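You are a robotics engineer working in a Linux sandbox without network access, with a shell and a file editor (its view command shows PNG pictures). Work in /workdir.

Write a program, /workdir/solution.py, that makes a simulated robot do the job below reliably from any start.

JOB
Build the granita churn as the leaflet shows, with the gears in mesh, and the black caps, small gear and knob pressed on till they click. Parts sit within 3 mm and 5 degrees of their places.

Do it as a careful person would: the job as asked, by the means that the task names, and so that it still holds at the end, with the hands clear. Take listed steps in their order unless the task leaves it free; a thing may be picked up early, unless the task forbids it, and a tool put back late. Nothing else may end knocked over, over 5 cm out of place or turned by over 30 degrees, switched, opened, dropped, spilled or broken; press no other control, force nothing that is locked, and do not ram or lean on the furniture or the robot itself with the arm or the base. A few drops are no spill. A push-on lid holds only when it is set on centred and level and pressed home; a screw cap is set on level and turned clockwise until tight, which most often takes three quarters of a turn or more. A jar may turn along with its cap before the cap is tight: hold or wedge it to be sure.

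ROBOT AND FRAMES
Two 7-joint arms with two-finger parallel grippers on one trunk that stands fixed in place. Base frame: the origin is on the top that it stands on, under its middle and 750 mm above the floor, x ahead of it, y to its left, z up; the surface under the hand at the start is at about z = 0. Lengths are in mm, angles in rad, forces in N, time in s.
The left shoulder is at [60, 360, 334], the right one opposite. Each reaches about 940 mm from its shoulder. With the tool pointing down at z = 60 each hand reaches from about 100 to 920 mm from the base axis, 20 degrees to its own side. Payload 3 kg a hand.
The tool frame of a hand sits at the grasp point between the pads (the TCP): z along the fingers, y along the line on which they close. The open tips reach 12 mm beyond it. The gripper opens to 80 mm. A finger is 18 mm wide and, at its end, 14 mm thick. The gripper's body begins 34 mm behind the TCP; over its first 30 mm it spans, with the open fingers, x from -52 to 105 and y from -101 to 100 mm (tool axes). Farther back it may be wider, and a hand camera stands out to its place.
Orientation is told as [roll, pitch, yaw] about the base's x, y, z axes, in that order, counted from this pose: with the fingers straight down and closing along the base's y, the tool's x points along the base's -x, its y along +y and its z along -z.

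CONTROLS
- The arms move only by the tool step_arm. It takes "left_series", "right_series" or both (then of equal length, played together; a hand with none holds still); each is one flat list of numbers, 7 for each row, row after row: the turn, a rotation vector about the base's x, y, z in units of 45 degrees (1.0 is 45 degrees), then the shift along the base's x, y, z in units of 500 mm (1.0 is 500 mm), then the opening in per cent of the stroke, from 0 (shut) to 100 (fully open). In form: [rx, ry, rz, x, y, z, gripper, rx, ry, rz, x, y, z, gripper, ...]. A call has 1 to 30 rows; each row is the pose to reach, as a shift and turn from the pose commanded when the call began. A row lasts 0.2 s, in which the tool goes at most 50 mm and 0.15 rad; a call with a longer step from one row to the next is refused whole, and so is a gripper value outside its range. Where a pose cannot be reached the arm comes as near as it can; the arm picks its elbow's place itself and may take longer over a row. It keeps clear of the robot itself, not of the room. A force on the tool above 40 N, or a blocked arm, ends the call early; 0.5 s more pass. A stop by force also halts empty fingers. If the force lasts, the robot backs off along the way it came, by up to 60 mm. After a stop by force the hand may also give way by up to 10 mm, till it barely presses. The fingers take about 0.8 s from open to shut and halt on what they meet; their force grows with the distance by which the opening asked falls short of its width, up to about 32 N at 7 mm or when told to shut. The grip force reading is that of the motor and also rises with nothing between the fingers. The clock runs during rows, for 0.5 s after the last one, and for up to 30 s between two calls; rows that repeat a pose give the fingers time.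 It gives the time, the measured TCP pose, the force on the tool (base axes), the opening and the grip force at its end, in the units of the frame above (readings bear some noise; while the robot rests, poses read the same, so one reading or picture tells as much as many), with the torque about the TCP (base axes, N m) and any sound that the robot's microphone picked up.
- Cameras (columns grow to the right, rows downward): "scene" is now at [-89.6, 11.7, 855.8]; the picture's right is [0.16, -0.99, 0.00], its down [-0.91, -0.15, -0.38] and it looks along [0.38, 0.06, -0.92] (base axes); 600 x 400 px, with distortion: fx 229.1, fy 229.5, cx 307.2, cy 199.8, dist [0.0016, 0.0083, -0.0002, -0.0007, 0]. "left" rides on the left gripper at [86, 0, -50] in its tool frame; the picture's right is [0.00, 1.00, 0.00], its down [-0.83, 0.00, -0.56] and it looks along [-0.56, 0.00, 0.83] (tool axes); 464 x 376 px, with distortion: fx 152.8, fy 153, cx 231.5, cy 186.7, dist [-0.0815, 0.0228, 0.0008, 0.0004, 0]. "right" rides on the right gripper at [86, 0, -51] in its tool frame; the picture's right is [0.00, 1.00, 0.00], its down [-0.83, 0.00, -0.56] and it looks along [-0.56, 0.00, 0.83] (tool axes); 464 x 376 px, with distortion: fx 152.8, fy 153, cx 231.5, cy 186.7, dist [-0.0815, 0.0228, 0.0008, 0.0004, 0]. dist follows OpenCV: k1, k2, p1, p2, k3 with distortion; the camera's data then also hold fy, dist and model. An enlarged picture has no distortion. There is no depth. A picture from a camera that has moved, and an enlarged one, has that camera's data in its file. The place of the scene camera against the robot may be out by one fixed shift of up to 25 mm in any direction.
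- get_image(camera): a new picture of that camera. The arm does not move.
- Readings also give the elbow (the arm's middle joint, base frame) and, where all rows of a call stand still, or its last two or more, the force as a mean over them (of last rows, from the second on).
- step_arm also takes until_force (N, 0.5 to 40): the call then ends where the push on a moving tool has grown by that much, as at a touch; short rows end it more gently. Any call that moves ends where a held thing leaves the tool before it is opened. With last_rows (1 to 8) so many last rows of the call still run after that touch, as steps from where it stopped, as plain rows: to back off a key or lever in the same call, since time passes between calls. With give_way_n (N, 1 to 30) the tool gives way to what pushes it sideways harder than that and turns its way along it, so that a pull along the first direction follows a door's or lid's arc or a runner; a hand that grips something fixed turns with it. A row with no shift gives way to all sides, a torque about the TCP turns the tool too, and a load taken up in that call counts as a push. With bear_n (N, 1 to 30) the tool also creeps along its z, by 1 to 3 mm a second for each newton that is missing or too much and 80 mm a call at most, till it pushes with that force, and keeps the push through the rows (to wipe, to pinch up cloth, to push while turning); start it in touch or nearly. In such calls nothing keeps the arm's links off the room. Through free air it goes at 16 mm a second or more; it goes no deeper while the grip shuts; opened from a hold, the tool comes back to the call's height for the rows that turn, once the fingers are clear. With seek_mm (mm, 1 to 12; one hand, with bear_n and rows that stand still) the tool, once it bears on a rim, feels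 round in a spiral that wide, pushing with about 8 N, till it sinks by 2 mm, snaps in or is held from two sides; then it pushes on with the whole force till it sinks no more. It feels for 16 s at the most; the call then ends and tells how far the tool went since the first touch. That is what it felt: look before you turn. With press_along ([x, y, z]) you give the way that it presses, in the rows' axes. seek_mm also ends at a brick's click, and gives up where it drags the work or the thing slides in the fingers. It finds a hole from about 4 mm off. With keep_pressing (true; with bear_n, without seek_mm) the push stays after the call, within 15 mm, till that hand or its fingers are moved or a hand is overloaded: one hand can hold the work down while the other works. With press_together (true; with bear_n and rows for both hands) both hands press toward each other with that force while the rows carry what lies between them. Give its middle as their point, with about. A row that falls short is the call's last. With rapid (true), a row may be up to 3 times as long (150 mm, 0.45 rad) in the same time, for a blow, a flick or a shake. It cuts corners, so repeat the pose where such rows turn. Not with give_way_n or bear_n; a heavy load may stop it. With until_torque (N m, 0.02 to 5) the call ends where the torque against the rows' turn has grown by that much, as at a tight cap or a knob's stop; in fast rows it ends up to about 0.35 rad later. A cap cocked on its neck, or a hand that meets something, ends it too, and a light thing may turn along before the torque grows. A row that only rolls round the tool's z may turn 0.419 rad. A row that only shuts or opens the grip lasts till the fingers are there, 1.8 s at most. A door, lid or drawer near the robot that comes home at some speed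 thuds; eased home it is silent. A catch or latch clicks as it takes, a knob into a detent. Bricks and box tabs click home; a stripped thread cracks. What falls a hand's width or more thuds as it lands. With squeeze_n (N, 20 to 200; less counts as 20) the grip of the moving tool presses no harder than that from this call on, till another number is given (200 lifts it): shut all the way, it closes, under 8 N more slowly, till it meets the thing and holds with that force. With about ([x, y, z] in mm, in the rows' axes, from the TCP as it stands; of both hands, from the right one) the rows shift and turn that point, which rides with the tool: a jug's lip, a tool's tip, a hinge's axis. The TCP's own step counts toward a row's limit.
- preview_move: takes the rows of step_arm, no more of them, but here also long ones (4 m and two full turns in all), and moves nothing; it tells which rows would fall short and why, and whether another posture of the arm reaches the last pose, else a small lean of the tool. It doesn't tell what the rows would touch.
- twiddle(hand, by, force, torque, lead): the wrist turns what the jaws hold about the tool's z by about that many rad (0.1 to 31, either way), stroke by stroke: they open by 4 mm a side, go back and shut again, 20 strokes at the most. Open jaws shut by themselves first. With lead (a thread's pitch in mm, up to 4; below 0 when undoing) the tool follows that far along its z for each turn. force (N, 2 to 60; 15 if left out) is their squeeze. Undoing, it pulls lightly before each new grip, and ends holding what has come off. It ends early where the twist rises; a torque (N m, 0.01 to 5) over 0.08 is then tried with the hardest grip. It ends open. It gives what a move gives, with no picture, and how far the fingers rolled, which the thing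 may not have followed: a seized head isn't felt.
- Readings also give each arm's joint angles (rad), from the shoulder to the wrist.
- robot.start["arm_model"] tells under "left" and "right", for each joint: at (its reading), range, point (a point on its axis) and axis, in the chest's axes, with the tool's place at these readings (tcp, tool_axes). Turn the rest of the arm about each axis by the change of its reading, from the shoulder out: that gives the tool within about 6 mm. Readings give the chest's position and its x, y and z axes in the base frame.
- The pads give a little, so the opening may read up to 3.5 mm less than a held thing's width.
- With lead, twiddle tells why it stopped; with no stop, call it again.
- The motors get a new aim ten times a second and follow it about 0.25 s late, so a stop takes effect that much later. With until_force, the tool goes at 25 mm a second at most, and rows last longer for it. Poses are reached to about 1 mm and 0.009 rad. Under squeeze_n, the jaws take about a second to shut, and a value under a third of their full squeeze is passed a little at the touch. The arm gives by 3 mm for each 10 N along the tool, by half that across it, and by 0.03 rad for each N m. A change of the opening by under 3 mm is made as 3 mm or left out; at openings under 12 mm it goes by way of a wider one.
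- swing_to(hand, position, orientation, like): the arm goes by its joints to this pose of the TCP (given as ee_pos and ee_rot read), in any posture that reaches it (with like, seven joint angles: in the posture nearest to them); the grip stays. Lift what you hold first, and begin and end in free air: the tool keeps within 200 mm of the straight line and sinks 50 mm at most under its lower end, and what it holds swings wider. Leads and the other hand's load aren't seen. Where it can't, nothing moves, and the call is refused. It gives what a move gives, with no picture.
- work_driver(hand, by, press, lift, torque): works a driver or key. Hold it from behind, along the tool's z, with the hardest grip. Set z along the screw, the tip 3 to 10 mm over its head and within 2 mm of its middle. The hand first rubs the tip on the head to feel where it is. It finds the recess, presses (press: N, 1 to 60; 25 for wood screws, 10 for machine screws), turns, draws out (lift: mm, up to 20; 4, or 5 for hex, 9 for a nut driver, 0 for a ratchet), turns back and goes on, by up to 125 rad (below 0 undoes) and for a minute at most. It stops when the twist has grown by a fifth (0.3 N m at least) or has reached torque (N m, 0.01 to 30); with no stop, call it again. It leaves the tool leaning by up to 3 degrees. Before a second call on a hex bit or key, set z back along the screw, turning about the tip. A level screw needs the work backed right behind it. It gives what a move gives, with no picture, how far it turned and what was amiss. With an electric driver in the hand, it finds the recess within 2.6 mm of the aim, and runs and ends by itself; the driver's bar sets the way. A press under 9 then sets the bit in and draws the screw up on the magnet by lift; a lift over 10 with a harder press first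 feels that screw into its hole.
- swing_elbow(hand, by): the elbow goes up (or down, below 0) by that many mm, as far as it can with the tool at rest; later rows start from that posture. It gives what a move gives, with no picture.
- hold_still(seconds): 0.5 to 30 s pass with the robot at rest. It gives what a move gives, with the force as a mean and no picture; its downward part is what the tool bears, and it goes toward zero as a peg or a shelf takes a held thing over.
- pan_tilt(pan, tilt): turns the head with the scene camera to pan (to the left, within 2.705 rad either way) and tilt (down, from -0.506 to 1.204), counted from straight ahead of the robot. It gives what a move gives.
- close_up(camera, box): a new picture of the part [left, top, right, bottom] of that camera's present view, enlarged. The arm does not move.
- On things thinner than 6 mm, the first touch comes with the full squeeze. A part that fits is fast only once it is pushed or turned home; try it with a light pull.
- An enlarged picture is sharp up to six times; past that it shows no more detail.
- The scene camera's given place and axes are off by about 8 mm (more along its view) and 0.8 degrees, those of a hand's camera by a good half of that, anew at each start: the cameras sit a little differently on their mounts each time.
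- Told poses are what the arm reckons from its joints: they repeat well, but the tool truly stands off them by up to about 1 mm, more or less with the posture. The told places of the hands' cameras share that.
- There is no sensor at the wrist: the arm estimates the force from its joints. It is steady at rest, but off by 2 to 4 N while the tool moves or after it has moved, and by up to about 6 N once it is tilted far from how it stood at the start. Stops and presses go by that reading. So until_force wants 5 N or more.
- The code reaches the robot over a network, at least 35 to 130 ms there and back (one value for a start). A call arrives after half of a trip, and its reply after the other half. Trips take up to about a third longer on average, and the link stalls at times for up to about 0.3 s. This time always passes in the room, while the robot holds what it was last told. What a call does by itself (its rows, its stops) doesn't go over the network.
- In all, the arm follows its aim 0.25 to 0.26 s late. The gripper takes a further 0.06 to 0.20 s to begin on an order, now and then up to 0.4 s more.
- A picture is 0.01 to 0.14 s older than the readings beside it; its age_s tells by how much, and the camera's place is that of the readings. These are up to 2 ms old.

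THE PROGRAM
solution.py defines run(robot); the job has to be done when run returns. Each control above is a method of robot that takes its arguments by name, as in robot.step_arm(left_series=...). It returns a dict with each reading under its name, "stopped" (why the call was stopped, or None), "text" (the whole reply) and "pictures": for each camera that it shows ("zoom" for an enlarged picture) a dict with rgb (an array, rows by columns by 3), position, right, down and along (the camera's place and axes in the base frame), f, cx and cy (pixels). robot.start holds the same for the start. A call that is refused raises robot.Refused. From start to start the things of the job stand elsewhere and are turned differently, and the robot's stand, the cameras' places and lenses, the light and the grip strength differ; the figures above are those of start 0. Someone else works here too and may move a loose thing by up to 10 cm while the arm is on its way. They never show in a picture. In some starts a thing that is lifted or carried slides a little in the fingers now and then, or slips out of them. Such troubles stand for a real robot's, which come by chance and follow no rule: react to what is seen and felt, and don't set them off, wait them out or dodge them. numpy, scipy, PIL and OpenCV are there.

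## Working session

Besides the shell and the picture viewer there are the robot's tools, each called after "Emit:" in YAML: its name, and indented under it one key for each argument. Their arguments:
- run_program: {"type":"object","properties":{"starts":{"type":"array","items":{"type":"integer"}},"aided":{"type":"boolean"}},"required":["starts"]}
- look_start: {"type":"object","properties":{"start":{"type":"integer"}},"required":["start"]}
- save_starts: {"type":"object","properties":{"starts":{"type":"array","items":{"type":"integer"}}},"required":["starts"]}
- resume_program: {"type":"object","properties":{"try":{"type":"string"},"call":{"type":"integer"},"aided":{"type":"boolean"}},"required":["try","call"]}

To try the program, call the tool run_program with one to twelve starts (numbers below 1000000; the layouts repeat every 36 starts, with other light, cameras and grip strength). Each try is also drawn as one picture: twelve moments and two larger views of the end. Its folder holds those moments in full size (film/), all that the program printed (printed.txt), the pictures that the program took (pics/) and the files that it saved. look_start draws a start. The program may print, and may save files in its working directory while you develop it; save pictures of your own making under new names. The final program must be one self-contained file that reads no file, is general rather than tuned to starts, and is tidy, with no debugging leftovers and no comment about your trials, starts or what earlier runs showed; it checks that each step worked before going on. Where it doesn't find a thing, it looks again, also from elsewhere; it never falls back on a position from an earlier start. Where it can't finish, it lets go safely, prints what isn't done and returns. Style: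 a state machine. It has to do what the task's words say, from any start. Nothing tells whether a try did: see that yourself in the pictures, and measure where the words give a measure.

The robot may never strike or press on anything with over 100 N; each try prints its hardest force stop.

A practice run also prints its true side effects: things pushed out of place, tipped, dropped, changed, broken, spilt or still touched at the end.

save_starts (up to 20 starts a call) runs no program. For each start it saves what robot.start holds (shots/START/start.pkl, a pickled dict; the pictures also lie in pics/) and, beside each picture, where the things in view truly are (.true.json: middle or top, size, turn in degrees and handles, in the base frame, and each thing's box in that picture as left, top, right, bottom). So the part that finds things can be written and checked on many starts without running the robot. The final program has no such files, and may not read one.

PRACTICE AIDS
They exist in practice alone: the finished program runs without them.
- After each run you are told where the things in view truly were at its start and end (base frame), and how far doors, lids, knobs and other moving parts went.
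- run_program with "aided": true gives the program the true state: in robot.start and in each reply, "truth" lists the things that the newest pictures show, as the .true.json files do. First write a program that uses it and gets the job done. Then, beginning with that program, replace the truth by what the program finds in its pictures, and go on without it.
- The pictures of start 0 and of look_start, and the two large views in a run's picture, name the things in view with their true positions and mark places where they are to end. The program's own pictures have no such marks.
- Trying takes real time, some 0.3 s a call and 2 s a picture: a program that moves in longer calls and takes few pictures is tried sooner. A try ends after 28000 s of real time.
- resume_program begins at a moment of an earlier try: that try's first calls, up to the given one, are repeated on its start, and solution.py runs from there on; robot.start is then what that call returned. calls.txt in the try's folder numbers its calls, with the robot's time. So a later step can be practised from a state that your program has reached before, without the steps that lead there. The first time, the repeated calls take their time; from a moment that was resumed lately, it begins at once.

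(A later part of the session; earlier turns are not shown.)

```bash
cd /workdir && cat src/d_fit.py src/f_hand.py
```

```text
# ---------------------------------------------------------------- pictures and the edge fitter

def camera_pose(picture):
    pose = np.eye(4)
    axes = np.stack([picture['right'], picture['down'], picture['along']], 1)
    pose[:3, :3] = Rotation.from_matrix(axes).as_matrix()
    pose[:3, 3] = picture['position']
    return pose


def sample(image, pixels):
    """The image's values at (column, row) positions of any array shape."""
    flat = np.asarray(pixels, np.float32).reshape(-1, 2)
    padded = np.zeros((-(-len(flat) // 512) * 512, 2), np.float32)
    padded[:len(flat)] = flat
    values = cv2.remap(image, padded.reshape(-1, 512, 2), None, cv2.INTER_LINEAR,
                       borderMode=cv2.BORDER_REPLICATE)
    return values.reshape((-1,) + image.shape[2:])[:len(flat)].reshape(np.shape(pixels)[:-1] + image.shape[2:])


def tones_of(rgb, floor):
    """Lightness and two colour differences, all as logarithms so that shade hardly alters the colour."""
    red, green, blue = np.moveaxis(np.log(rgb.astype(np.float32) + floor), 2, 0)
    return np.dstack([(red + green + blue) / 3, 1.2 * (red - green), 0.6 * (red + green) - 1.2 * blue])


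def wood_tone(tones, guess=(0.24, 0.5), spread=0.3):
    """The median tone of the pixels whose colour is near the guess; None if there are few."""
    pixels = tones[::4, ::4].reshape(-1, 3)
    for width in (spread, 0.1):
        near = pixels[norm(pixels[:, 1:] - guess) < width]
        if len(near) < 0.04 * len(pixels):
            return None
        tone = np.median(near, 0)
        guess = tone[1:]
    return tone


def window(values, limits, soft):
    return np.clip(np.minimum(values - limits[0], limits[1] - values) / soft + 0.5, 0, 1)


class View:
    """A picture without distortion, with its camera's pose and the (shape, pose) pairs in its way."""

    def __init__(self, picture, pose, blockers=(), wood=None):
        self.rgb, self.f = np.ascontiguousarray(picture['rgb']), picture['f']
        self.centre = np.array([picture['cx'], picture['cy']], float)
        self.pose, self.blockers = pose, list(blockers)
        self.size = np.array(self.rgb.shape[1::-1])
        if picture.get('dist') is not None:
            given = np.array([[self.f, 0, self.centre[0]], [0, picture['fy'], self.centre[1]], [0, 0, 1]])
            self.rgb = cv2.undistort(self.rgb, given, np.asarray(picture['dist'], float), None, self.matrix())
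        self.wood = wood

    def colours(self):
        """Hue and saturation, with the wood as white balance, and lightness against the wood nearby."""
        tones = tones_of(cv2.GaussianBlur(self.rgb.astype(np.float32), (0, 0), 0.8), 8)
        wood = wood_tone(tones) if self.wood is None else wood_tone(tones, self.wood[1:], 0.12)
        if wood is not None:
            self.wood = wood
        elif self.wood is None:
            self.wood = np.array([np.median(tones[..., 0]), 0.24, 0.5])
        light, a, b = np.moveaxis(tones - self.wood.astype(np.float32), 2, 0)
        wooden = (np.hypot(a, b) < 0.12).astype(np.float32)
        nearby = cv2.blur(light * wooden, (61, 61)) / (cv2.blur(wooden, (61, 61)) + 0.03)
        return np.degrees(np.arctan2(b + 0.52, a + 0.26)) % 360, np.hypot(a + 0.26, b + 0.52), light - nearby

    def open(self):
        """Which pixels show the room, and not a blocker or the picture's blank rim."""
        pixels = np.stack(np.meshgrid(*[np.arange(1.5, extent, 4) for extent in self.size]), -1)
        shown = self.shows(origin(self.pose) + 200 * self.rays(pixels.reshape(-1, 2)), 4.0).reshape(pixels.shape[:2])
        shown = np.kron(shown, np.ones((4, 4), bool))[:self.size[1], :self.size[0]]
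        return shown & ndimage.binary_erosion(self.rgb.any(2), iterations=2)

    def likeness(self, paint):
        """0 to 1 for each pixel: how much it looks like the paint."""
        shares = [window(*each) for each in zip(self.colours, paint, (8, 0.14, 0.25))]
        return np.prod(shares, 0).astype(np.float32)

    def matrix(self):
        return np.array([[self.f, 0, self.centre[0]], [0, self.f, self.centre[1]], [0, 0, 1]])

    def project(self, points):
        local = (np.asarray(points, float) - self.pose[:3, 3]) @ self.pose[:3, :3]
        return self.centre + self.f * local[..., :2] / np.maximum(local[..., 2:], 1.0)

    def contains(self, pixels, border=3):
        return ((pixels >= border) & (pixels <= self.size - 1 - border)).all(-1)

    def rays(self, pixels):
        flat = (np.asarray(pixels, float) - self.centre) / self.f
        return np.concatenate([flat, np.ones_like(flat[..., :1])], -1) @ self.pose[:3, :3].T

    def on_level(self, pixels, z):
        """Where the pixels' rays meet the level z."""
        rays = self.rays(pixels)
        return origin(self.pose) + rays * (z - self.pose[2, 3]) / np.minimum(rays[..., 2:], -1e-3)

    def pixel_size(self, point):
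        return max((point - origin(self.pose)) @ self.pose[:3, 2], 20.0) / self.f

    @functools.lru_cache(maxsize=20)
    def blurred(self, sigma):
        """The picture's tones, blurred."""
        return cv2.GaussianBlur(tones_of(self.rgb, 20), (0, 0), sigma)

    def shows(self, points, margin=1.5):
        """Which points (base frame) lie in the picture with no blocker before them."""
        shown = self.contains(self.project(points))
        for shape, pose in self.blockers:
            back = inverse(pose)
            shown[shown] = ~shape.hides(carry(back, points[shown]), carry(back, origin(self.pose)), margin)
        return shown


def edge_normals(shape, pose, view, points, directions):
    """The edges' normals in the picture, and the change of tone to be expected along each."""
    pixels = view.project(carry(pose, points))
    normals = unit(view.project(carry(pose, points + 0.1 * directions)) - pixels)[:, ::-1] * (1, -1)
    if shape.paint.tint is None:
        return normals, np.zeros((len(points), 3))
    back, step = inverse(pose), np.clip(0.7 / view.pixel_size(origin(pose)), 1, 4) * normals
    sides = carry(back, origin(view.pose) + view.rays(np.vstack([pixels + step, pixels - step])))
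    ahead, behind = shape.shows_paint(sides, carry(back, origin(view.pose))).reshape(2, -1).astype(float)
    return normals, np.outer(ahead - behind, unit(np.array(shape.paint.tint, float)))


def visible_edges(shape, pose, view, spacing=5.0):
    """The shape's edge points (own frame) that the view should show, with what edge_normals() tells."""
    eye = carry(inverse(pose), origin(view.pose))
    points, directions = shape.edges(eye, spacing * view.pixel_size(origin(pose)))
    keep = view.shows(carry(pose, points))
    keep[keep] = ~shape.hides(points[keep], eye)
    if not keep.any():
        return points[keep], np.zeros((0, 2)), np.zeros((0, 3))
    return (points[keep], *edge_normals(shape, pose, view, points[keep], directions[keep]))


def edge_count(shape, pose, views):
    return sum(len(visible_edges(shape, pose, view)[0]) for view in views)


def edge_strength(change, expected):
    """0 to 1: how much a change of tone looks like an edge; one of the wrong sense counts little."""
    size = norm(change)
    sense = (change * expected).sum(-1) / np.maximum(size, 1e-6)
    return size / (size + 0.05) * np.clip(0.8 + 2 * sense, 0.1, 1)


def nearest_edges(view, pixels, normals, expected, reach):
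    """For each pixel, the offset along its normal to the likeliest edge, and that edge's strength."""
    blur = round(max(0.7, reach / 6), 1)
    offsets = np.arange(-reach - blur, reach + 1.2 * blur, blur / 2)
    lines = pixels[:, None] + offsets[:, None] * normals[:, None]
    along = normals[:, None, ::-1] * (1, -1)
    profile = np.mean([sample(view.blurred(blur), lines + side * along) for side in (-1.5, 0, 1.5)], 0)
    change = profile[:, 2:] - profile[:, :-2]
    slope = norm(change)
    before, here, after = slope[:, :-2], slope[:, 1:-1], slope[:, 2:]
    places = offsets[2:-2] + blur / 4 * (after - before) / np.maximum(2 * here - before - after, 1e-9)
    peaks = (here > before) & (here >= after) & (here > 0.01)
    strength = peaks * edge_strength(change[:, 1:-1], expected[:, None])
    best = (strength * np.exp(-np.minimum((1.5 * places / reach) ** 2, 20))).argmax(1)
    rows = np.arange(len(pixels))
    return places[rows, best] * (strength[rows, best] > 0), strength[rows, best]


def best_step(shape, pose, views, steps, blur):
    """The pose after the one of `steps` (as for nudged) that lays its edges best on the views'."""
    steps = np.asarray(steps, float)
    turns = Rotation.from_rotvec(steps[:, 3:]).as_matrix()
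    score = np.zeros(len(steps))
    for view in views:
        points, normals, expected = visible_edges(shape, pose, view, 4.0)
        every = slice(None, None, len(points) // 160 + 1)
        points, normals, expected = points[every], normals[every], expected[every]
        if len(points):
            pixels = view.project(carry(pose, points @ turns.transpose(0, 2, 1) + steps[:, None, :3]))
            image = view.blurred(round(blur, 1))
            change = sample(image, pixels + normals * blur / 2) - sample(image, pixels - normals * blur / 2)
            score += (edge_strength(change, expected) * view.contains(pixels)).mean(1)
    return nudged(pose, steps[score.argmax()])


def search(shape, pose, views, span, pitch=3.0):
    """Tries all poses within `span` (as for nudged) of the given one, about `pitch` pixels apart."""
    size = np.mean([view.pixel_size(origin(pose)) for view in views])
    extent = norm(shape.edges(Z * 1e3, 10.0)[0][:, :2]).max()
    scale = np.r_[np.ones(3), np.full(3, extent)] / size
    while np.prod(2 * np.ceil(span * scale / pitch) + 1) > 4000:
        pitch *= 1.15
    axes = [np.linspace(-out, out, 2 * int(np.ceil(out * each / pitch)) + 1) for out, each in zip(span, scale)]
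    pose = best_step(shape, pose, views, list(itertools.product(*axes)), 0.6 * pitch)
    return search(shape, pose, views, (np.asarray(span) > 0) * pitch / scale) if pitch > 4.5 else pose


def pixel_slopes(view, pose, points, normals):
    """How far each edge point moves along its normal for a small nudge of the shape, and of the camera."""
    to_camera = inverse(view.pose) @ pose
    local = carry(to_camera, points)
    pull = view.f / local[:, 2:] * np.c_[normals, -(normals * local[:, :2]).sum(1) / local[:, 2]]
    own = pull @ to_camera[:3, :3]
    return np.hstack([own, np.cross(points, own), -pull, -np.cross(local, pull)])


def fit(shape, pose, views, freedom, reaches=(8, 5, 3, 2, 2), camera_freedom=np.zeros(6)):
    """Refines a pose on the views' edges; `freedom` is how far it may be out, as for nudged().

    With `camera_freedom` the views' own poses are refined too, all by the same nudge.
    Returns the pose and the share of the shape's edges that the pictures bear out.
    """
    freedom = np.r_[freedom, camera_freedom].astype(float)
    free = np.flatnonzero(freedom)
    total, support = np.zeros(12), 0.0
    for reach in reaches:
        rows, misses, weights = [], [], []
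        for view in views:
            points, normals, expected = visible_edges(shape, pose, view)
            if len(points):
                offsets, strength = nearest_edges(view, view.project(carry(pose, points)), normals, expected, reach)
                rows.append(pixel_slopes(view, pose, points, normals)[:, free])
                misses.append(offsets)
                weights.append(strength)
        if sum(map(len, misses)) < 12:
            return pose, 0.0
        rows, misses, weights = np.vstack(rows), np.concatenate(misses), np.concatenate(weights)
        prior = 4.0 / freedom[free] ** 2
        step = np.zeros(len(free))
        for width in reach * np.array([0.6, 0.4, 0.3, 0.25, 0.25]):
            trust = weights / (1 + ((misses - rows @ step) / width) ** 2) ** 2
            step = np.linalg.solve(rows.T * trust @ rows + np.diag(prior),
                                   rows.T * trust @ misses - prior * total[free])
        support = np.mean((weights > 0.2) & (np.abs(misses - rows @ step) < 1.2))
        change = np.zeros(12)
        change[free] = step
        pose, total = nudged(pose, change[:6]), total + change
        for view in views:
            view.pose = nudged(view.pose, change[6:])
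    return pose, float(support)


def evidence(shape, pose, view):
    """How far a view bears a pose out: by the edges, by the paint, and how much of the shape it shows."""
    points, normals, expected = visible_edges(shape, pose, view)
    if len(points) < 8:
        return 0.0, 0.0, 0.0
    offsets, strength = nearest_edges(view, view.project(carry(pose, points)), normals, expected, 3)
    support = np.mean((strength > 0.2) * np.clip(2 - np.abs(offsets) / 0.9, 0, 1))
    outline = view.project(carry(pose, shape.skin))
    low, high = outline.min(0), outline.max(0)
    pitch = (high - low).max() / 22
    pixels = np.stack(np.meshgrid(*[np.arange(a - 3 * pitch, b + 3 * pitch, pitch) for a, b in zip(low, high)]), -1)
    back, eye = inverse(pose), origin(view.pose)
    depth = view.pixel_size(carry(pose, shape.skin.mean(0))) * view.f
    sights = (eye + view.rays(pixels) * depth).reshape(-1, 3)
    inside = shape.shows_paint(carry(back, sights), carry(back, eye)).reshape(pixels.shape[:2])
    around = ndimage.binary_dilation(inside, iterations=3) & ~ndimage.binary_dilation(inside)
    shown = view.shows(sights).reshape(inside.shape)
    like = sample(view.likeness(shape.paint), pixels)
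    inner, outer = [like[mask & shown].sum() / max((mask & shown).sum(), 1) for mask in (inside, around)]
    return float(support), float(inner - 0.7 * outer), (inside & shown).sum() / max(inside.sum(), 1)

# ---------------------------------------------------------------- driving the hands

FINEST_PIXEL = 0.17  # mm; the shapes are no truer than that


class Trouble(Exception):
    """A step did not go as planned; the state machine decides what to do about it."""


class NoWay(Trouble):
    """An arm found no clear way to where it should go."""


class Lost(Trouble):
    """A part is not where it should be."""


class StandMoved(Trouble):
    """The stand is not where it was."""


class Hand:
    """One arm with its gripper and camera."""

    STROKE = 80.0

    def __init__(self, robot, name):
        self.robot, self.name, self.reading = robot, name, robot.start
        self.arm = Arm(robot.start['arm_model'][name], robot.start['chest position'])
        self.lens = robot.start['pictures'][name]
        self.mounts = [inverse(self.pose) @ camera_pose(self.lens)]
        self.correction, self.aimed = np.eye(4), False
        self.opening = self.STROKE
        self.load, self.held_gap = np.zeros((0, 4)), 0.0
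        self.clicks, self.wood = 0, None

    @property
    def pose(self):
        pose = shift(*self.reading[self.name + '_ee_pos'])
        pose[:3, :3] = Rotation.from_euler('xyz', self.reading[self.name + '_ee_rot']).as_matrix()
        return pose @ POINTING_DOWN

    @property
    def joints(self):
        return np.array(self.reading[self.name + '_joint angles'])

    @property
    def gap(self):
        return self.reading[self.name + '_finger_gap']

    @property
    def force(self):
        return np.array(self.reading[self.name + '_force'])

    @property
    def clearance(self):
        """How far the gripper is above the bench."""
        return carry(self.pose, hand_corners(round(self.gap)))[:, 2].min()

    @property
    def mount(self):
        """Where the camera is told to sit on the tool, averaged over the readings."""
        mount = shift(*np.median([origin(pose) for pose in self.mounts], 0))
        mount[:3, :3] = Rotation.from_matrix([pose[:3, :3] for pose in self.mounts]).mean().as_matrix()
        return mount

    def take_on(self, points):
        """From now on the hand carries a thing with these points (tool frame)."""
        self.load, self.held_gap = as_balls(thinned(points, 20), 12.0), self.gap

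    def unload(self):
        self.load, self.held_gap = np.zeros((0, 4)), 0.0

    def note(self, reading):
        self.reading = reading
        self.clicks += any(word in str(reading.get('heard')) for word in ('snap', 'click'))
        if self.gap < max(self.held_gap - 5, self.held_gap / 2):
            self.unload()
            raise Lost(f'the {self.name} hand has lost its load')
        return reading

    def series(self, steps):
        return {self.name + '_series': [float(value) for step in steps for value in (
            *np.divide(step[3:], PI / 4), *np.divide(step[:3], 500), 100 * self.opening / self.STROKE)]}

    def can_follow(self, poses):
        """Whether the robot itself finds the way through these poses in reach."""
        steps = [np.r_[origin(pose) - origin(self.pose), rotvec_between(self.pose, pose)] for pose in poses]
        return 'every row is in reach' in self.robot.preview_move(**self.series(steps))['text']

    def rows(self, steps, **options):
        """Plays steps (shift, turn) from the commanded pose; tells whether all of them were played."""
        reading = self.note(self.robot.step_arm(**self.series(steps), **options))
        if any('out of reach' in key for key in reading):
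            raise Trouble(f'the {self.name} arm fell short of its pose')
        return not reading['stopped']

    def slide(self, way, turning=(0, 0, 0), pace=30.0, **options):
        """Moves the tool by `way` in a straight line, `pace` mm to a row; tells whether nothing stopped it."""
        count = max(1, int(np.ceil(max(norm(way) / pace, norm(turning) / 0.11))))
        step = np.r_[way, turning] / count
        return all(self.rows(np.outer(np.arange(1, min(30, count - done) + 1), step), **options)
                   for done in range(0, count, 30))

    def move(self, pose, **options):
        if not self.slide(origin(pose) - origin(self.pose), rotvec_between(self.pose, pose), **options):
            raise Trouble(f'the {self.name} hand was stopped on its way')

    def align(self, pose, points):
        """Moves to a pose and takes up what the arm lags, till `points` (tool frame) are over their places."""
        for _ in range(4):
            self.move(pose)
            if norm((carry(pose, points) - carry(self.pose, points))[:, :2]).max() < 0.6:
                break

    def grip(self, opening, **options):
        self.opening = float(np.clip(opening, 0, self.STROKE))
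        self.rows(np.zeros((1, 6)), **options)

    def wait(self, seconds=0.5):
        self.note(self.robot.hold_still(seconds=seconds))

    def travel(self, goal, room):
        """Goes by the joints to a posture, on a way that is clear of the room."""
        for _ in range(3):
            start = self.joints
            for way in itertools.islice(room.routes(self.arm, start, goal, self.load), 4):
                try:
                    for begin, end in zip([start] + way, way):
                        count = int(np.ceil(np.abs(end - begin)[:6].max() / 1.0 + 1e-6))
                        for joints in np.linspace(begin, end, count + 1)[1:]:
                            self.swing(joints)
                    return
                except self.robot.Refused:
                    if np.abs(self.joints - start).max() > 0.05:
                        break
            else:
                break
        raise NoWay(f'the {self.name} arm found no clear way')

    def swing(self, joints):
        pose = self.arm.tool(joints)
        angles = Rotation.from_matrix((pose @ POINTING_DOWN)[:3, :3]).as_euler('xyz')
        reading = self.note(self.robot.swing_to(hand=self.name, position=origin(pose).tolist(),
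                                                orientation=angles.tolist(), like=joints.tolist()))
        if reading['stopped']:
            raise Trouble(f'the {self.name} arm was stopped on its way: {reading["stopped"]}')

    def view(self, picture):
        told = camera_pose(picture)
        self.mounts = self.mounts[-40:] + [inverse(self.pose) @ told]
        tool = told @ inverse(self.mount)
        view = View(picture, told @ self.correction, [(hand_shape(round(self.gap)), tool)], self.wood)
        view.hand, view.told, view.tool = self, told, tool
        return view

    def look_wide(self):
        return self.view(self.robot.get_image(camera=self.name)['pictures'][self.name])

    def look(self, box):
        box = [int(round(value)) for value in box]
        return self.view(self.robot.close_up(camera=self.name, box=box)['pictures']['zoom'])

    def look_at(self, points, margin):
        """An enlarged picture that takes in the points and `margin` mm around them."""
        lens = self.lens
        local = carry(inverse(self.pose @ self.mount @ self.correction), np.atleast_2d(points))
        depth = np.maximum(local[:, 2:], 30)
        flat = np.clip(local[:, :2] / depth, -1.6, 1.6)
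        square = (flat ** 2).sum(1, keepdims=True)
        bulge = 1 + lens['dist'][0] * square + lens['dist'][1] * square ** 2
        pixels = (lens['cx'], lens['cy']) + lens['f'] * flat * bulge
        extra = lens['f'] * margin / depth * np.sqrt(1 + square)
        size = np.array(lens['rgb'].shape[1::-1])
        low, high = (pixels - extra).min(0), (pixels + extra).max(0)
        half = size / 2 * np.clip(((high - low) / size).max(), max(1 / 6, FINEST_PIXEL * lens['f'] / depth.mean()), 1)
        middle = np.clip((low + high) / 2, half, size - half)
        return self.look(np.r_[middle - half, middle + half])
```

```bash
cd /workdir && cat src/c_parts.py && cat dev/debug.py dev/stub.py dev/lg.sh dev/off.py dev/sub.py
```

```text
# ---------------------------------------------------------------- the kit and the hand
# Each part's frame has its origin in the middle of its foot, with z up as it is built in.

ANY = (-999, 999)
# Hue (degrees), saturation and lightness are counted against the bench's wood (see View.colours);
# `tint` is the way in which the tones change at an edge, from whatever lies around to this paint.
Paint = collections.namedtuple('Paint', 'hue saturation lightness tint')
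TEAL = Paint((197, 222), (0.25, 9), ANY, (0, -1, -0.2))
BLUE = Paint((222, 255), (0.45, 9), ANY, (0, -0.5, -1))
YELLOW = Paint((72, 95), (0.85, 9), ANY, (0.3, 0, 1))
ORANGE = Paint((42, 71), (0.85, 9), ANY, (0, 1, 0.3))
RED = Paint((5, 42), (0.55, 9), ANY, (0, 1, 0))
BLACK = Paint(ANY, (-1, 0.42), (-9, -0.4), (-1, 0, 0))
WHITE = Paint(ANY, (-1, 0.22), (-0.1, 9), None)
GREY = Paint(ANY, (-1, 0.3), ANY, None)
WOOD = Paint((50, 78), (0.38, 0.76), ANY, None)

QUARTERS = [turn(Z * k * PI / 2) for k in range(4)]

POST_X, AXLE_X, CRANK_RADIUS = 85.0, 36.9, 15.8
FLOOR_Z, SLOT_Y, BRIDGE_Z, BRIDGE_THICKNESS, GEAR_THICKNESS = 12.0, 56.2, 140.5, 9.0, 12.0
CRANK_TO_TOOTH = np.radians(1.8)
FOOT_RADIUS = 100.0


def stand_shape():
    """The posts lie along x; the yellow badge faces -y."""
    shape = Shape(TEAL)
    for pose in QUARTERS:
        for rim in ([(74, -68, 85), (74, 68, 85)], [(66.9, -67, 85), (66.9, 67, 85)]):
            shape.path(carry(pose, rim))
        shape.rod(*carry(pose, [(70, 70, 2), (70, 70, 83)]), 4.0)
        shape.block((66.9, -72, 0), (74, 72, 85), pose)
    shape.block((-67, -67, 0), (67, 67, FLOOR_Z))
    for side in (1, -1):
        shape.rounded_block((side * 72, -11.7, 46), (side * 95.3, 11.7, 83.4), 2.0)
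    shape.bare()
    for pose in QUARTERS:
        shape.block((34, 34, 0), (66.9, 66.9, 84), pose)
    for side in (1, -1):
        shape.turned([(6.5, 84), (6.5, BRIDGE_Z), (4, BRIDGE_Z), (4, 161), (2.8, 163)], side * POST_X, plain=(0, 3))
    return shape


def pack_shape():
    shape = Shape(BLUE)
    shape.rounded_block((-33.05, -10.05, 0), (33.05, 10.05, 94.1), 3.0)
    return shape


def can_shape():
    shape = Shape(GREY)
    for z, radius in ((0, 42), (105, 42), (105, 39.9)):
        shape.ring((0, 0, z), radius)
    shape.rod((0, 0, 0), (0, 0, 105), 42)
    shape.cone(0, 0, 42, 0, 42, 3)
    for angle in np.arange(18) * PI / 9:
        shape.block((39.9, -7.2, 0), (41.3, 7.2, 105), turn(Z * angle))
    return shape


def paddle_shape():
    shape = Shape(GREY)
    shape.turned([(5, 77.7), (5, 134.6), (4, 134.6), (4, 147.2), (2.8, 149)], plain=(0, 3))
    shape.cone(0, 0, 5, 0, 5, 77.7)
    for pose in QUARTERS:
        shape.block((0, -1.5, 0), (37.3, 1.5, 77.7), pose)
        for y in (1.5, -1.5):
            shape.path(carry(pose, [(6, y, 77.7), (37.3, y, 77.7), (37.3, y, 4)]))
            shape.path(carry(pose, [(6, y, 0), (34, y, 0)]))
    return shape


def lid_shape():
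    shape = Shape(WHITE)
    shape.turned([(44, 7), (44, 10.3), (14, 10.3), (14, 27)])
    shape.ring((0, 0, 27), 5.6)
    shape.ring((0, 0, 0), 37)
    shape.cone(0, 0, 37, 0, 39.3, 7)
    return shape


def bridge_shape():
    """The axle of the large gear stands on +x."""
    shape, top = Shape(TEAL), BRIDGE_THICKNESS
    shape.rounded_block((-99.2, -15.05, 0), (99.2, 15.05, top - 0.2), 0.0)
    shape.bare()
    for x, radius in ((0, 5.8), (POST_X, 4.5), (-POST_X, 4.5)):
        shape.ring((x, 0, top - 0.2), radius)
    shape.turned([(8.05, top - 0.2), (8.05, top + 0.9), (4, top + 0.9), (4, 23.5), (2.8, 25.3)], AXLE_X, plain=(0, 3))
    return shape


def cap_shape():
    shape = Shape(BLACK)
    shape.turned([(10, 0), (10, 16), (8, 18)])
    return shape


def add_teeth(shape, count, root, tip, half, phase=0.0):
    for angle in phase + np.arange(count) * 2 * PI / count:
        pose, top = turn(Z * angle), GEAR_THICKNESS - 0.9
        shape.path(carry(pose, [(tip, 0, 0.9), (tip, 0, top)]))
        for side in (1, -1):
            shape.path(carry(pose, [(root + 0.5, side * half, top), (tip, side * 0.3, top)]))
        flank = [(root - 1, half), (root + 0.5, half), (tip, 0.3)]
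        shape.hull(carry(pose, [(x, side * y, z) for x, y in flank for side in (1, -1) for z in (0.9, top)]))


def small_gear_shape():
    """A tooth points along x."""
    shape = Shape(ORANGE)
    shape.turned([(9.65, 0), (9.65, GEAR_THICKNESS)], plain=(0, 1))
    shape.turned([(8.5, GEAR_THICKNESS), (8.5, 20.5), (7, 22)], plain=(0,))
    add_teeth(shape, 12, 9.65, 13.7, 1.4)
    return shape


def large_gear_shape():
    """The crank pin stands on +x."""
    shape = Shape(YELLOW)
    shape.turned([(21.65, 0), (21.65, GEAR_THICKNESS)], plain=(0,))
    shape.ring((0, 0, GEAR_THICKNESS), 4.4)
    add_teeth(shape, 24, 21.65, 25.7, 1.1, CRANK_TO_TOOTH)
    shape.bare()
    shape.turned([(3, GEAR_THICKNESS), (3, 24), (2, 25.6)], CRANK_RADIUS, plain=(1,))
    return shape


def knob_shape():
    """The bore is in the narrow end, at the origin."""
    shape = Shape(RED)
    shape.turned([(8.5, 0), (8.4, 14.5), (9.5, 28.5), (6.2, 33)], plain=(1, 2))
    return shape


def trunk_shape(shoulders):
    """The camera's mast and the arms' feet, which overhang the bench."""
    shape = Shape()
    shape.turned([(45, 0), (45, 85)])
    shape.rounded_block((-92, -27, 83), (74, 27, 107), 0.0)
    shape.rod((0, 0, 105), (-140, 0, 800), 16)
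    for x, y, _ in shoulders:
        shape.turned([(73, 0), (70, 33), (FOOT_RADIUS, 33), (FOOT_RADIUS, 260)], x, y)
        shape.rounded_block((x - 150, y - 92, 0), (x - 12, y + 92, 25), 0.0)
        shape.rounded_block((x - 140, y - 72, 25), (x - 20, y + 72, 80), 0.0)
    return shape


@functools.cache
def hand_shape(gap):
    """The gripper with its camera, in the tool's frame."""
    shape = Shape()
    for side in (1, -1):
        for sections in ([(9, 0, 14.5, 11.7), (9.5, 0, 17, -7)],
                         [(9.5, 8, 17, -7), (10.5, 10, 26, -25), (10.5, 10, 26.5, -36)]):
            shape.hull([(x, side * (gap / 2 + y), z) for half, inner, outer, z in sections
                        for x in (half, -half) for y in (inner, outer)])
    body = [(14, 92, -34.5), (19, 101, -50), (20, 104, -101), (32, 35, -101)]
    shape.hull([(a * x, b * y, z) for x, y, z in body for a in (1, -1) for b in (1, -1)])
    shape.block((-52, -17, -88), (-20, 17, -44))
    for half, section in ((16, [(92, -47), (109, -72), (90, -86), (73, -61)]),
                          (12, [(25, -102), (25, -88), (82, -66), (85, -80)])):
        shape.hull([(x, y, z) for x, z in section for y in (half, -half)])
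    shape.cone(0, 0, 48, -240, 46, -101)
    return shape


@functools.cache
def hand_corners(gap):
    """The points of the gripper that can come nearest to the bench."""
    corners = [(x, side * (gap / 2 + y), 11.7) for x in (9, -9) for y in (0, 14.5) for side in (1, -1)]
    corners += [(x, y, z) for x, half, z in ((14, 92, -34.5), (-14, 92, -34.5), (19, 101, -50), (-19, 101, -50),
                                             (-52, 17, -44), (-52, 17, -88), (92, 16, -47), (109, 16, -72))
                for y in (half, -half)]
    return np.vstack([corners, circle(12) * 47 - Z * 101])

"""Development wrapper: logs, overlays and checkpoints around the state machine."""
import sys,os,time,glob,pickle,traceback,copy
sys.path.insert(0,'/workdir/dev')
import lib
from lib import *
import ctypes
cv2.setNumThreads(1)
    for _n in ('openblas_set_num_threads','openblas_set_num_threads64_','scipy_openblas_set_num_threads64_','scipy_openblas_set_num_threads'):
        try: getattr(ctypes.CDLL(_l),_n)(1)
        except AttributeError: pass
np.set_printoptions(precision=2,suppress=True,linewidth=200)
STATES='trim_margins make_room tug centre retake resume seek route push_home rise survey find_stand calibrate map_bench choose approach grasp carry insert lower release check press recover give_up finish set_down seek_part seek_stand review redo'.split()
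LOG=[];G={'n':0,'clock':0,'state':'','truth':[]}
def log(*a):
    with open('log.txt','a') as f: print(f"{G['clock']:6.1f}",*a,file=f)
def p6(T): return np.r_[origin(T),np.degrees(Rotation.from_matrix(T[:3,:3]).as_euler('xyz'))].round(2)
def short(t):
    t=str(t or '');i=t.find('; the commanded pose');return (t[:i] if i>0 else t)[:260].replace('the force on the tool changed by as much as was asked','TOUCH')
def true_near(part):
    m=(part.skin.min(0)+part.skin.max(0))/2
    t=[x for x in G['truth'] if 'centre' in x]
    if t:
        x=min(t,key=lambda x:norm(np.array(x['centre'])-m));return f"mine {m.round(1)} true {x['centre']} yaw {x['yaw']} tilt {x['tilt']} z {x['foot_top_z']}"
    return ''
SEEN={}
def track(truth):
    c=G.get('churn');held=c and c.plan and c.hand.held_gap and c.part
    for t in truth:
        if 'centre' not in t: continue
        p=np.array(t['centre']);old=SEEN.setdefault(t['name'],[])
        if held and norm(p-(held.skin.min(0)+held.skin.max(0))/2)<12 and p[2]>held.shape.skin[:,2].max()/2+3:
            e=p-(held.skin.min(0)+held.skin.max(0))/2
            if norm(e)>2.2 or abs(t['tilt']-np.degrees(tilt_of(held.pose)))>2.5: log('     HELD off',t['name'],e.round(1),'tilt',t['tilt'],round(np.degrees(tilt_of(held.pose))))
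            continue
        if not any(norm(p-q)<3 for q,_ in old):
            if G['state'] not in('survey',) : log('     NEW',t['name'],t['centre'],t['yaw'],t['tilt'],'was',[q.astype(int).tolist() for q,_ in old][-4:] if len(old)<7 else '')
            old.append((p,t))
class Proxy:
    def __init__(s,r): s._r=r;s.start=r.start;s.Refused=r.Refused
    def __getattr__(s,name):
        f=getattr(s._r,name)
        def call(**k):
            if time.time()-T0>1500: raise Watchdog()
            try: r=f(**k)
            except s.Refused as e: log('   REFUSED',name,str(e)[:200],np.round(k.get('position',0)),np.round(k.get('like',0),2));raise
            G['n']+=1
            if 'clock' in r: G['clock']=r['clock']
            if r.get('truth') and name in('get_image','close_up'): G['truth']=r['truth'];track(r['truth'])
            if name in('step_arm','swing_to','hold_still'):
                h=k.get('hand') or ('left' if 'left_series' in k else 'right')
                ser=k.get(h+'_series');opt={a:b for a,b in k.items() if a not in(h+'_series','hand','position','orientation','like')}
                extra={a:b for a,b in r.items() if not a.startswith(('left_','right_','chest','head','truth','text','pictures','clock','stopped','left joints allow','right joints allow'))}
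                log('  ',name[:5],h[0],(len(ser)//7,(np.array(ser[-4:-1])*500).round(1).tolist(),round(ser[-1]*.8)) if ser else '',opt or '','->',r[h+'_ee_pos'],'F',r[h+'_force'],'gap',r[h+'_finger_gap'],short(r['stopped']),extra or '')
            elif name=='preview_move' and 'every row' not in r['text']: log('   preview',r['text'][:300])
            return r
        return call
def save(view,items,text):
    os.makedirs('dbg',exist_ok=True)
    cv2.imwrite(f"dbg/{G['clock']:06.1f}_{len(os.listdir('dbg')):03d}_{G['state']}.jpg",overlay(view,items,text=text),[cv2.IMWRITE_JPEG_QUALITY,92])
_fit=lib.fit
def fit_(shape,pose,views,freedom,*a,**k):
    p,s=_fit(shape,pose,views,freedom,*a,**k)
    if sys._getframe(1).f_code.co_name!='settle':
        d=inverse(pose)@p;log('     fit',sys._getframe(1).f_code.co_name,p6(d),round(s,2))
        for v in views[:2]: save(v,[(shape,p)],f"{G['clock']:.0f} {G['state']} {s:.2f}")
    return p,s
lib.fit=fit_
_settle=lib.settle
def settle_(rest,spot,views,span=8.0,turned=True):
    p,m=_settle(rest,spot,views,span,turned)
    if sys._getframe(1).f_code.co_name=='sight_loose':
        log('     settle',p6(inverse(spot)@p)[[0,1,5]],'at',p6(p)[[0,1,5]],round(m,2));save(views[0],[(rest.shape,p)],f"{G['clock']:.0f} {G['state']} {m:.2f}")
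    return p,m
lib.settle=settle_
_cand=lib.candidates
def cand_(kind,views,count):
    f=_cand(kind,views,count);log('     cand',kind.name,[(round(m,2),kind.rests.index(r),p6(s)[[0,1,5]].round().astype(int).tolist()) for m,r,s in f[:count+2]]);return f
lib.candidates=cand_
KINDS={k.name:k for k in vars(lib).values() if isinstance(k,Kind)}
TRUNK=Trunk([(60,-360,334),(60,360,334)])
class P(pickle.Pickler):
    def persistent_id(s,o):
        if isinstance(o,Proxy): return 'robot'
        if isinstance(o,View): return 'none'
        if isinstance(o,Trunk): return 'trunk'
        if isinstance(o,Kind): return ('kind',o.name)
        if isinstance(o,(Rest,Shape)):
            for k in KINDS.values():
                if o is k.shape: return ('shape',k.name)
                for i,r in enumerate(k.rests):
                    if o is r: return ('rest',k.name,i)
            if isinstance(o,Shape): return 'trunk'
class U(pickle.Unpickler):
    def persistent_load(s,i):
        if i=='robot': return s.robot
        if i=='none': return None
        if i=='trunk': return TRUNK
        k=KINDS[i[1]];return k if i[0]=='kind' else k.shape if i[0]=='shape' else k.rests[i[2]]
def wrapstate(name):
    f=getattr(Churn,name)
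    def g(self):
        G['state']=name;G['churn']=self;t=time.process_time()
        log('STATE',name,len(self.built),self.part.kind.name if self.plan else '','calls',G['n'])
        if name in('choose','insert','lower','check','carry','recover','seek') and self.parts[1:] and not G.get('offline'):
            os.makedirs('ck',exist_ok=True);failed,self.failed=self.failed,self.failed and self.failed.__name__
            with open(f"ck/{G['n']:04d}_{name}.pkl",'wb') as o: P(o).dump((G['n'],G['clock'],name,self))
            self.failed=failed
        if name=='choose' and not G.get('offline') and open('/workdir/dev/mode.txt').read().strip()=='survey': return None
        if name=='map_bench' and not G.get('offline'):
            with open('views.pkl','wb') as o: pickle.dump([[(dict(rgb=v.rgb,f=v.f,cx=v.centre[0],cy=v.centre[1]),v.pose,v.tool,v.wood) for v in vs] for vs in (self.close_views,self.wide_views)]+[SEEN],o)
        try: r=f(self)
        except (Trouble,self.robot.Refused) as e: log('TROUBLE',e);raise
        if name in('choose','route') and self.plan and r in(self.approach,self.carry):
            pl=self.plan;log('     plan',self.part.kind.name,pl.hand.name,'cost',round(pl.cost,2),'grasp',round(pl.grasp.width),round(pl.grasp.cost,1),'fetch',round(pl.fetch.cost,2),p6(pl.fetch.poses[2]@POINTING_DOWN).round(),'bring',round(pl.bring.cost,2),p6(pl.bring.poses[2]@POINTING_DOWN).round(),'cpu',round(time.process_time()-t,1))
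        if name=='calibrate': log('     stand',p6(self.stand.pose),[p6(h.correction) for h in self.hands],'walls',self.walls)
        if name=='check': log('     local',self.part.kind.name,p6(self.part.local),'merit',G.get('merit'),true_near(self.part)[:230])
        if name=='map_bench':
            from data import cloud_pic
            cv2.imwrite('cloud.png',cloud_pic(np.vstack([self.clutter[:,:3]]+[p.skin for p in self.parts])))
            for p in self.parts:
                m=(p.skin.min(0)+p.skin.max(0))/2;d=[(round(norm(m-q)),n) for n,l in SEEN.items() for q,_ in l]
                if d and min(d)[0]>6: log('     MISPLACED',p.kind.name,m.round(),min(d))
            if len(self.parts)<14: log('     MISSING',14-len(self.parts))
        return r
    g.__name__=name;setattr(Churn,name,g)
_sb=Churn.sight_built
def sb_(self):
    m=_sb(self);G['merit']=round(m,2);return m
Churn.sight_built=sb_
_ec=lib.edge_count
def ec_(*a):
    n=_ec(*a);log('     edges',n);return n
lib.edge_count=ec_
for n in STATES:
    if hasattr(Churn,n): wrapstate(n)
T0=time.time()
class Watchdog(Exception): pass
def run(robot):
    robot=Proxy(robot);t=time.time()
    try:
        if robot.start.get('clock',1)==0 and 'arm_model' in robot.start: Churn(robot).run()
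        else:
            u=U(open(open('/workdir/dev/resume.txt').read().strip(),'rb'));u.robot=robot
            G['n'],G['clock'],name,c=u.load();print('resumed',G['clock'],robot.start.get('clock'))
            c.failed=c.failed and getattr(c,c.failed)
            first=getattr(c,name);c.rise=first;c.run()
    except Exception: traceback.print_exc(file=sys.stdout,limit=-4)
    import resource;print('real',round(time.time()-t),'cpu',round(time.process_time()),'MB',resource.getrusage(0).ru_maxrss//1024)
import sys; sys.path.insert(0,'/workdir/dev')
from debug import run
#!/bin/bash
# usage: lg.sh RUN [pattern]
grep -E "${2:-plan|local|TROUBLE|preview|TOUCH|REFUSED|stopped|sound|click}" /workdir/runs/$1*/log.txt | sed 's/{.until_force.: /{uf /; s/stopped in row/row/; s/ (left hand)//; s/ (right hand)//; s/   */ /g' | cut -c1-${3:-240}
import sys,os
sys.path.insert(0,'/workdir/dev')
os.makedirs('/tmp/off',exist_ok=True)
from debug import *
import debug
class Fake:
    start=None
    class Refused(Exception): pass
G['offline']=True
def load(path):
    u=U(open(path,'rb'));u.robot=Proxy(Fake)
    n,clock,name,c=u.load();os.chdir('/tmp/off');return c
def sub(path,old,new,count=1):
    path='/workdir/'+path
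    s=open(path).read()
    assert old in s,(path,old)
    open(path,'w').write(s.replace(old,new) if count==0 else s.replace(old,new,count))
def between(path,a,b,new):
    path='/workdir/'+path
    s=open(path).read();i=s.index(a);j=s.index(b,i) if b else len(s)
    open(path,'w').write(s[:i]+new+s[j:])
```

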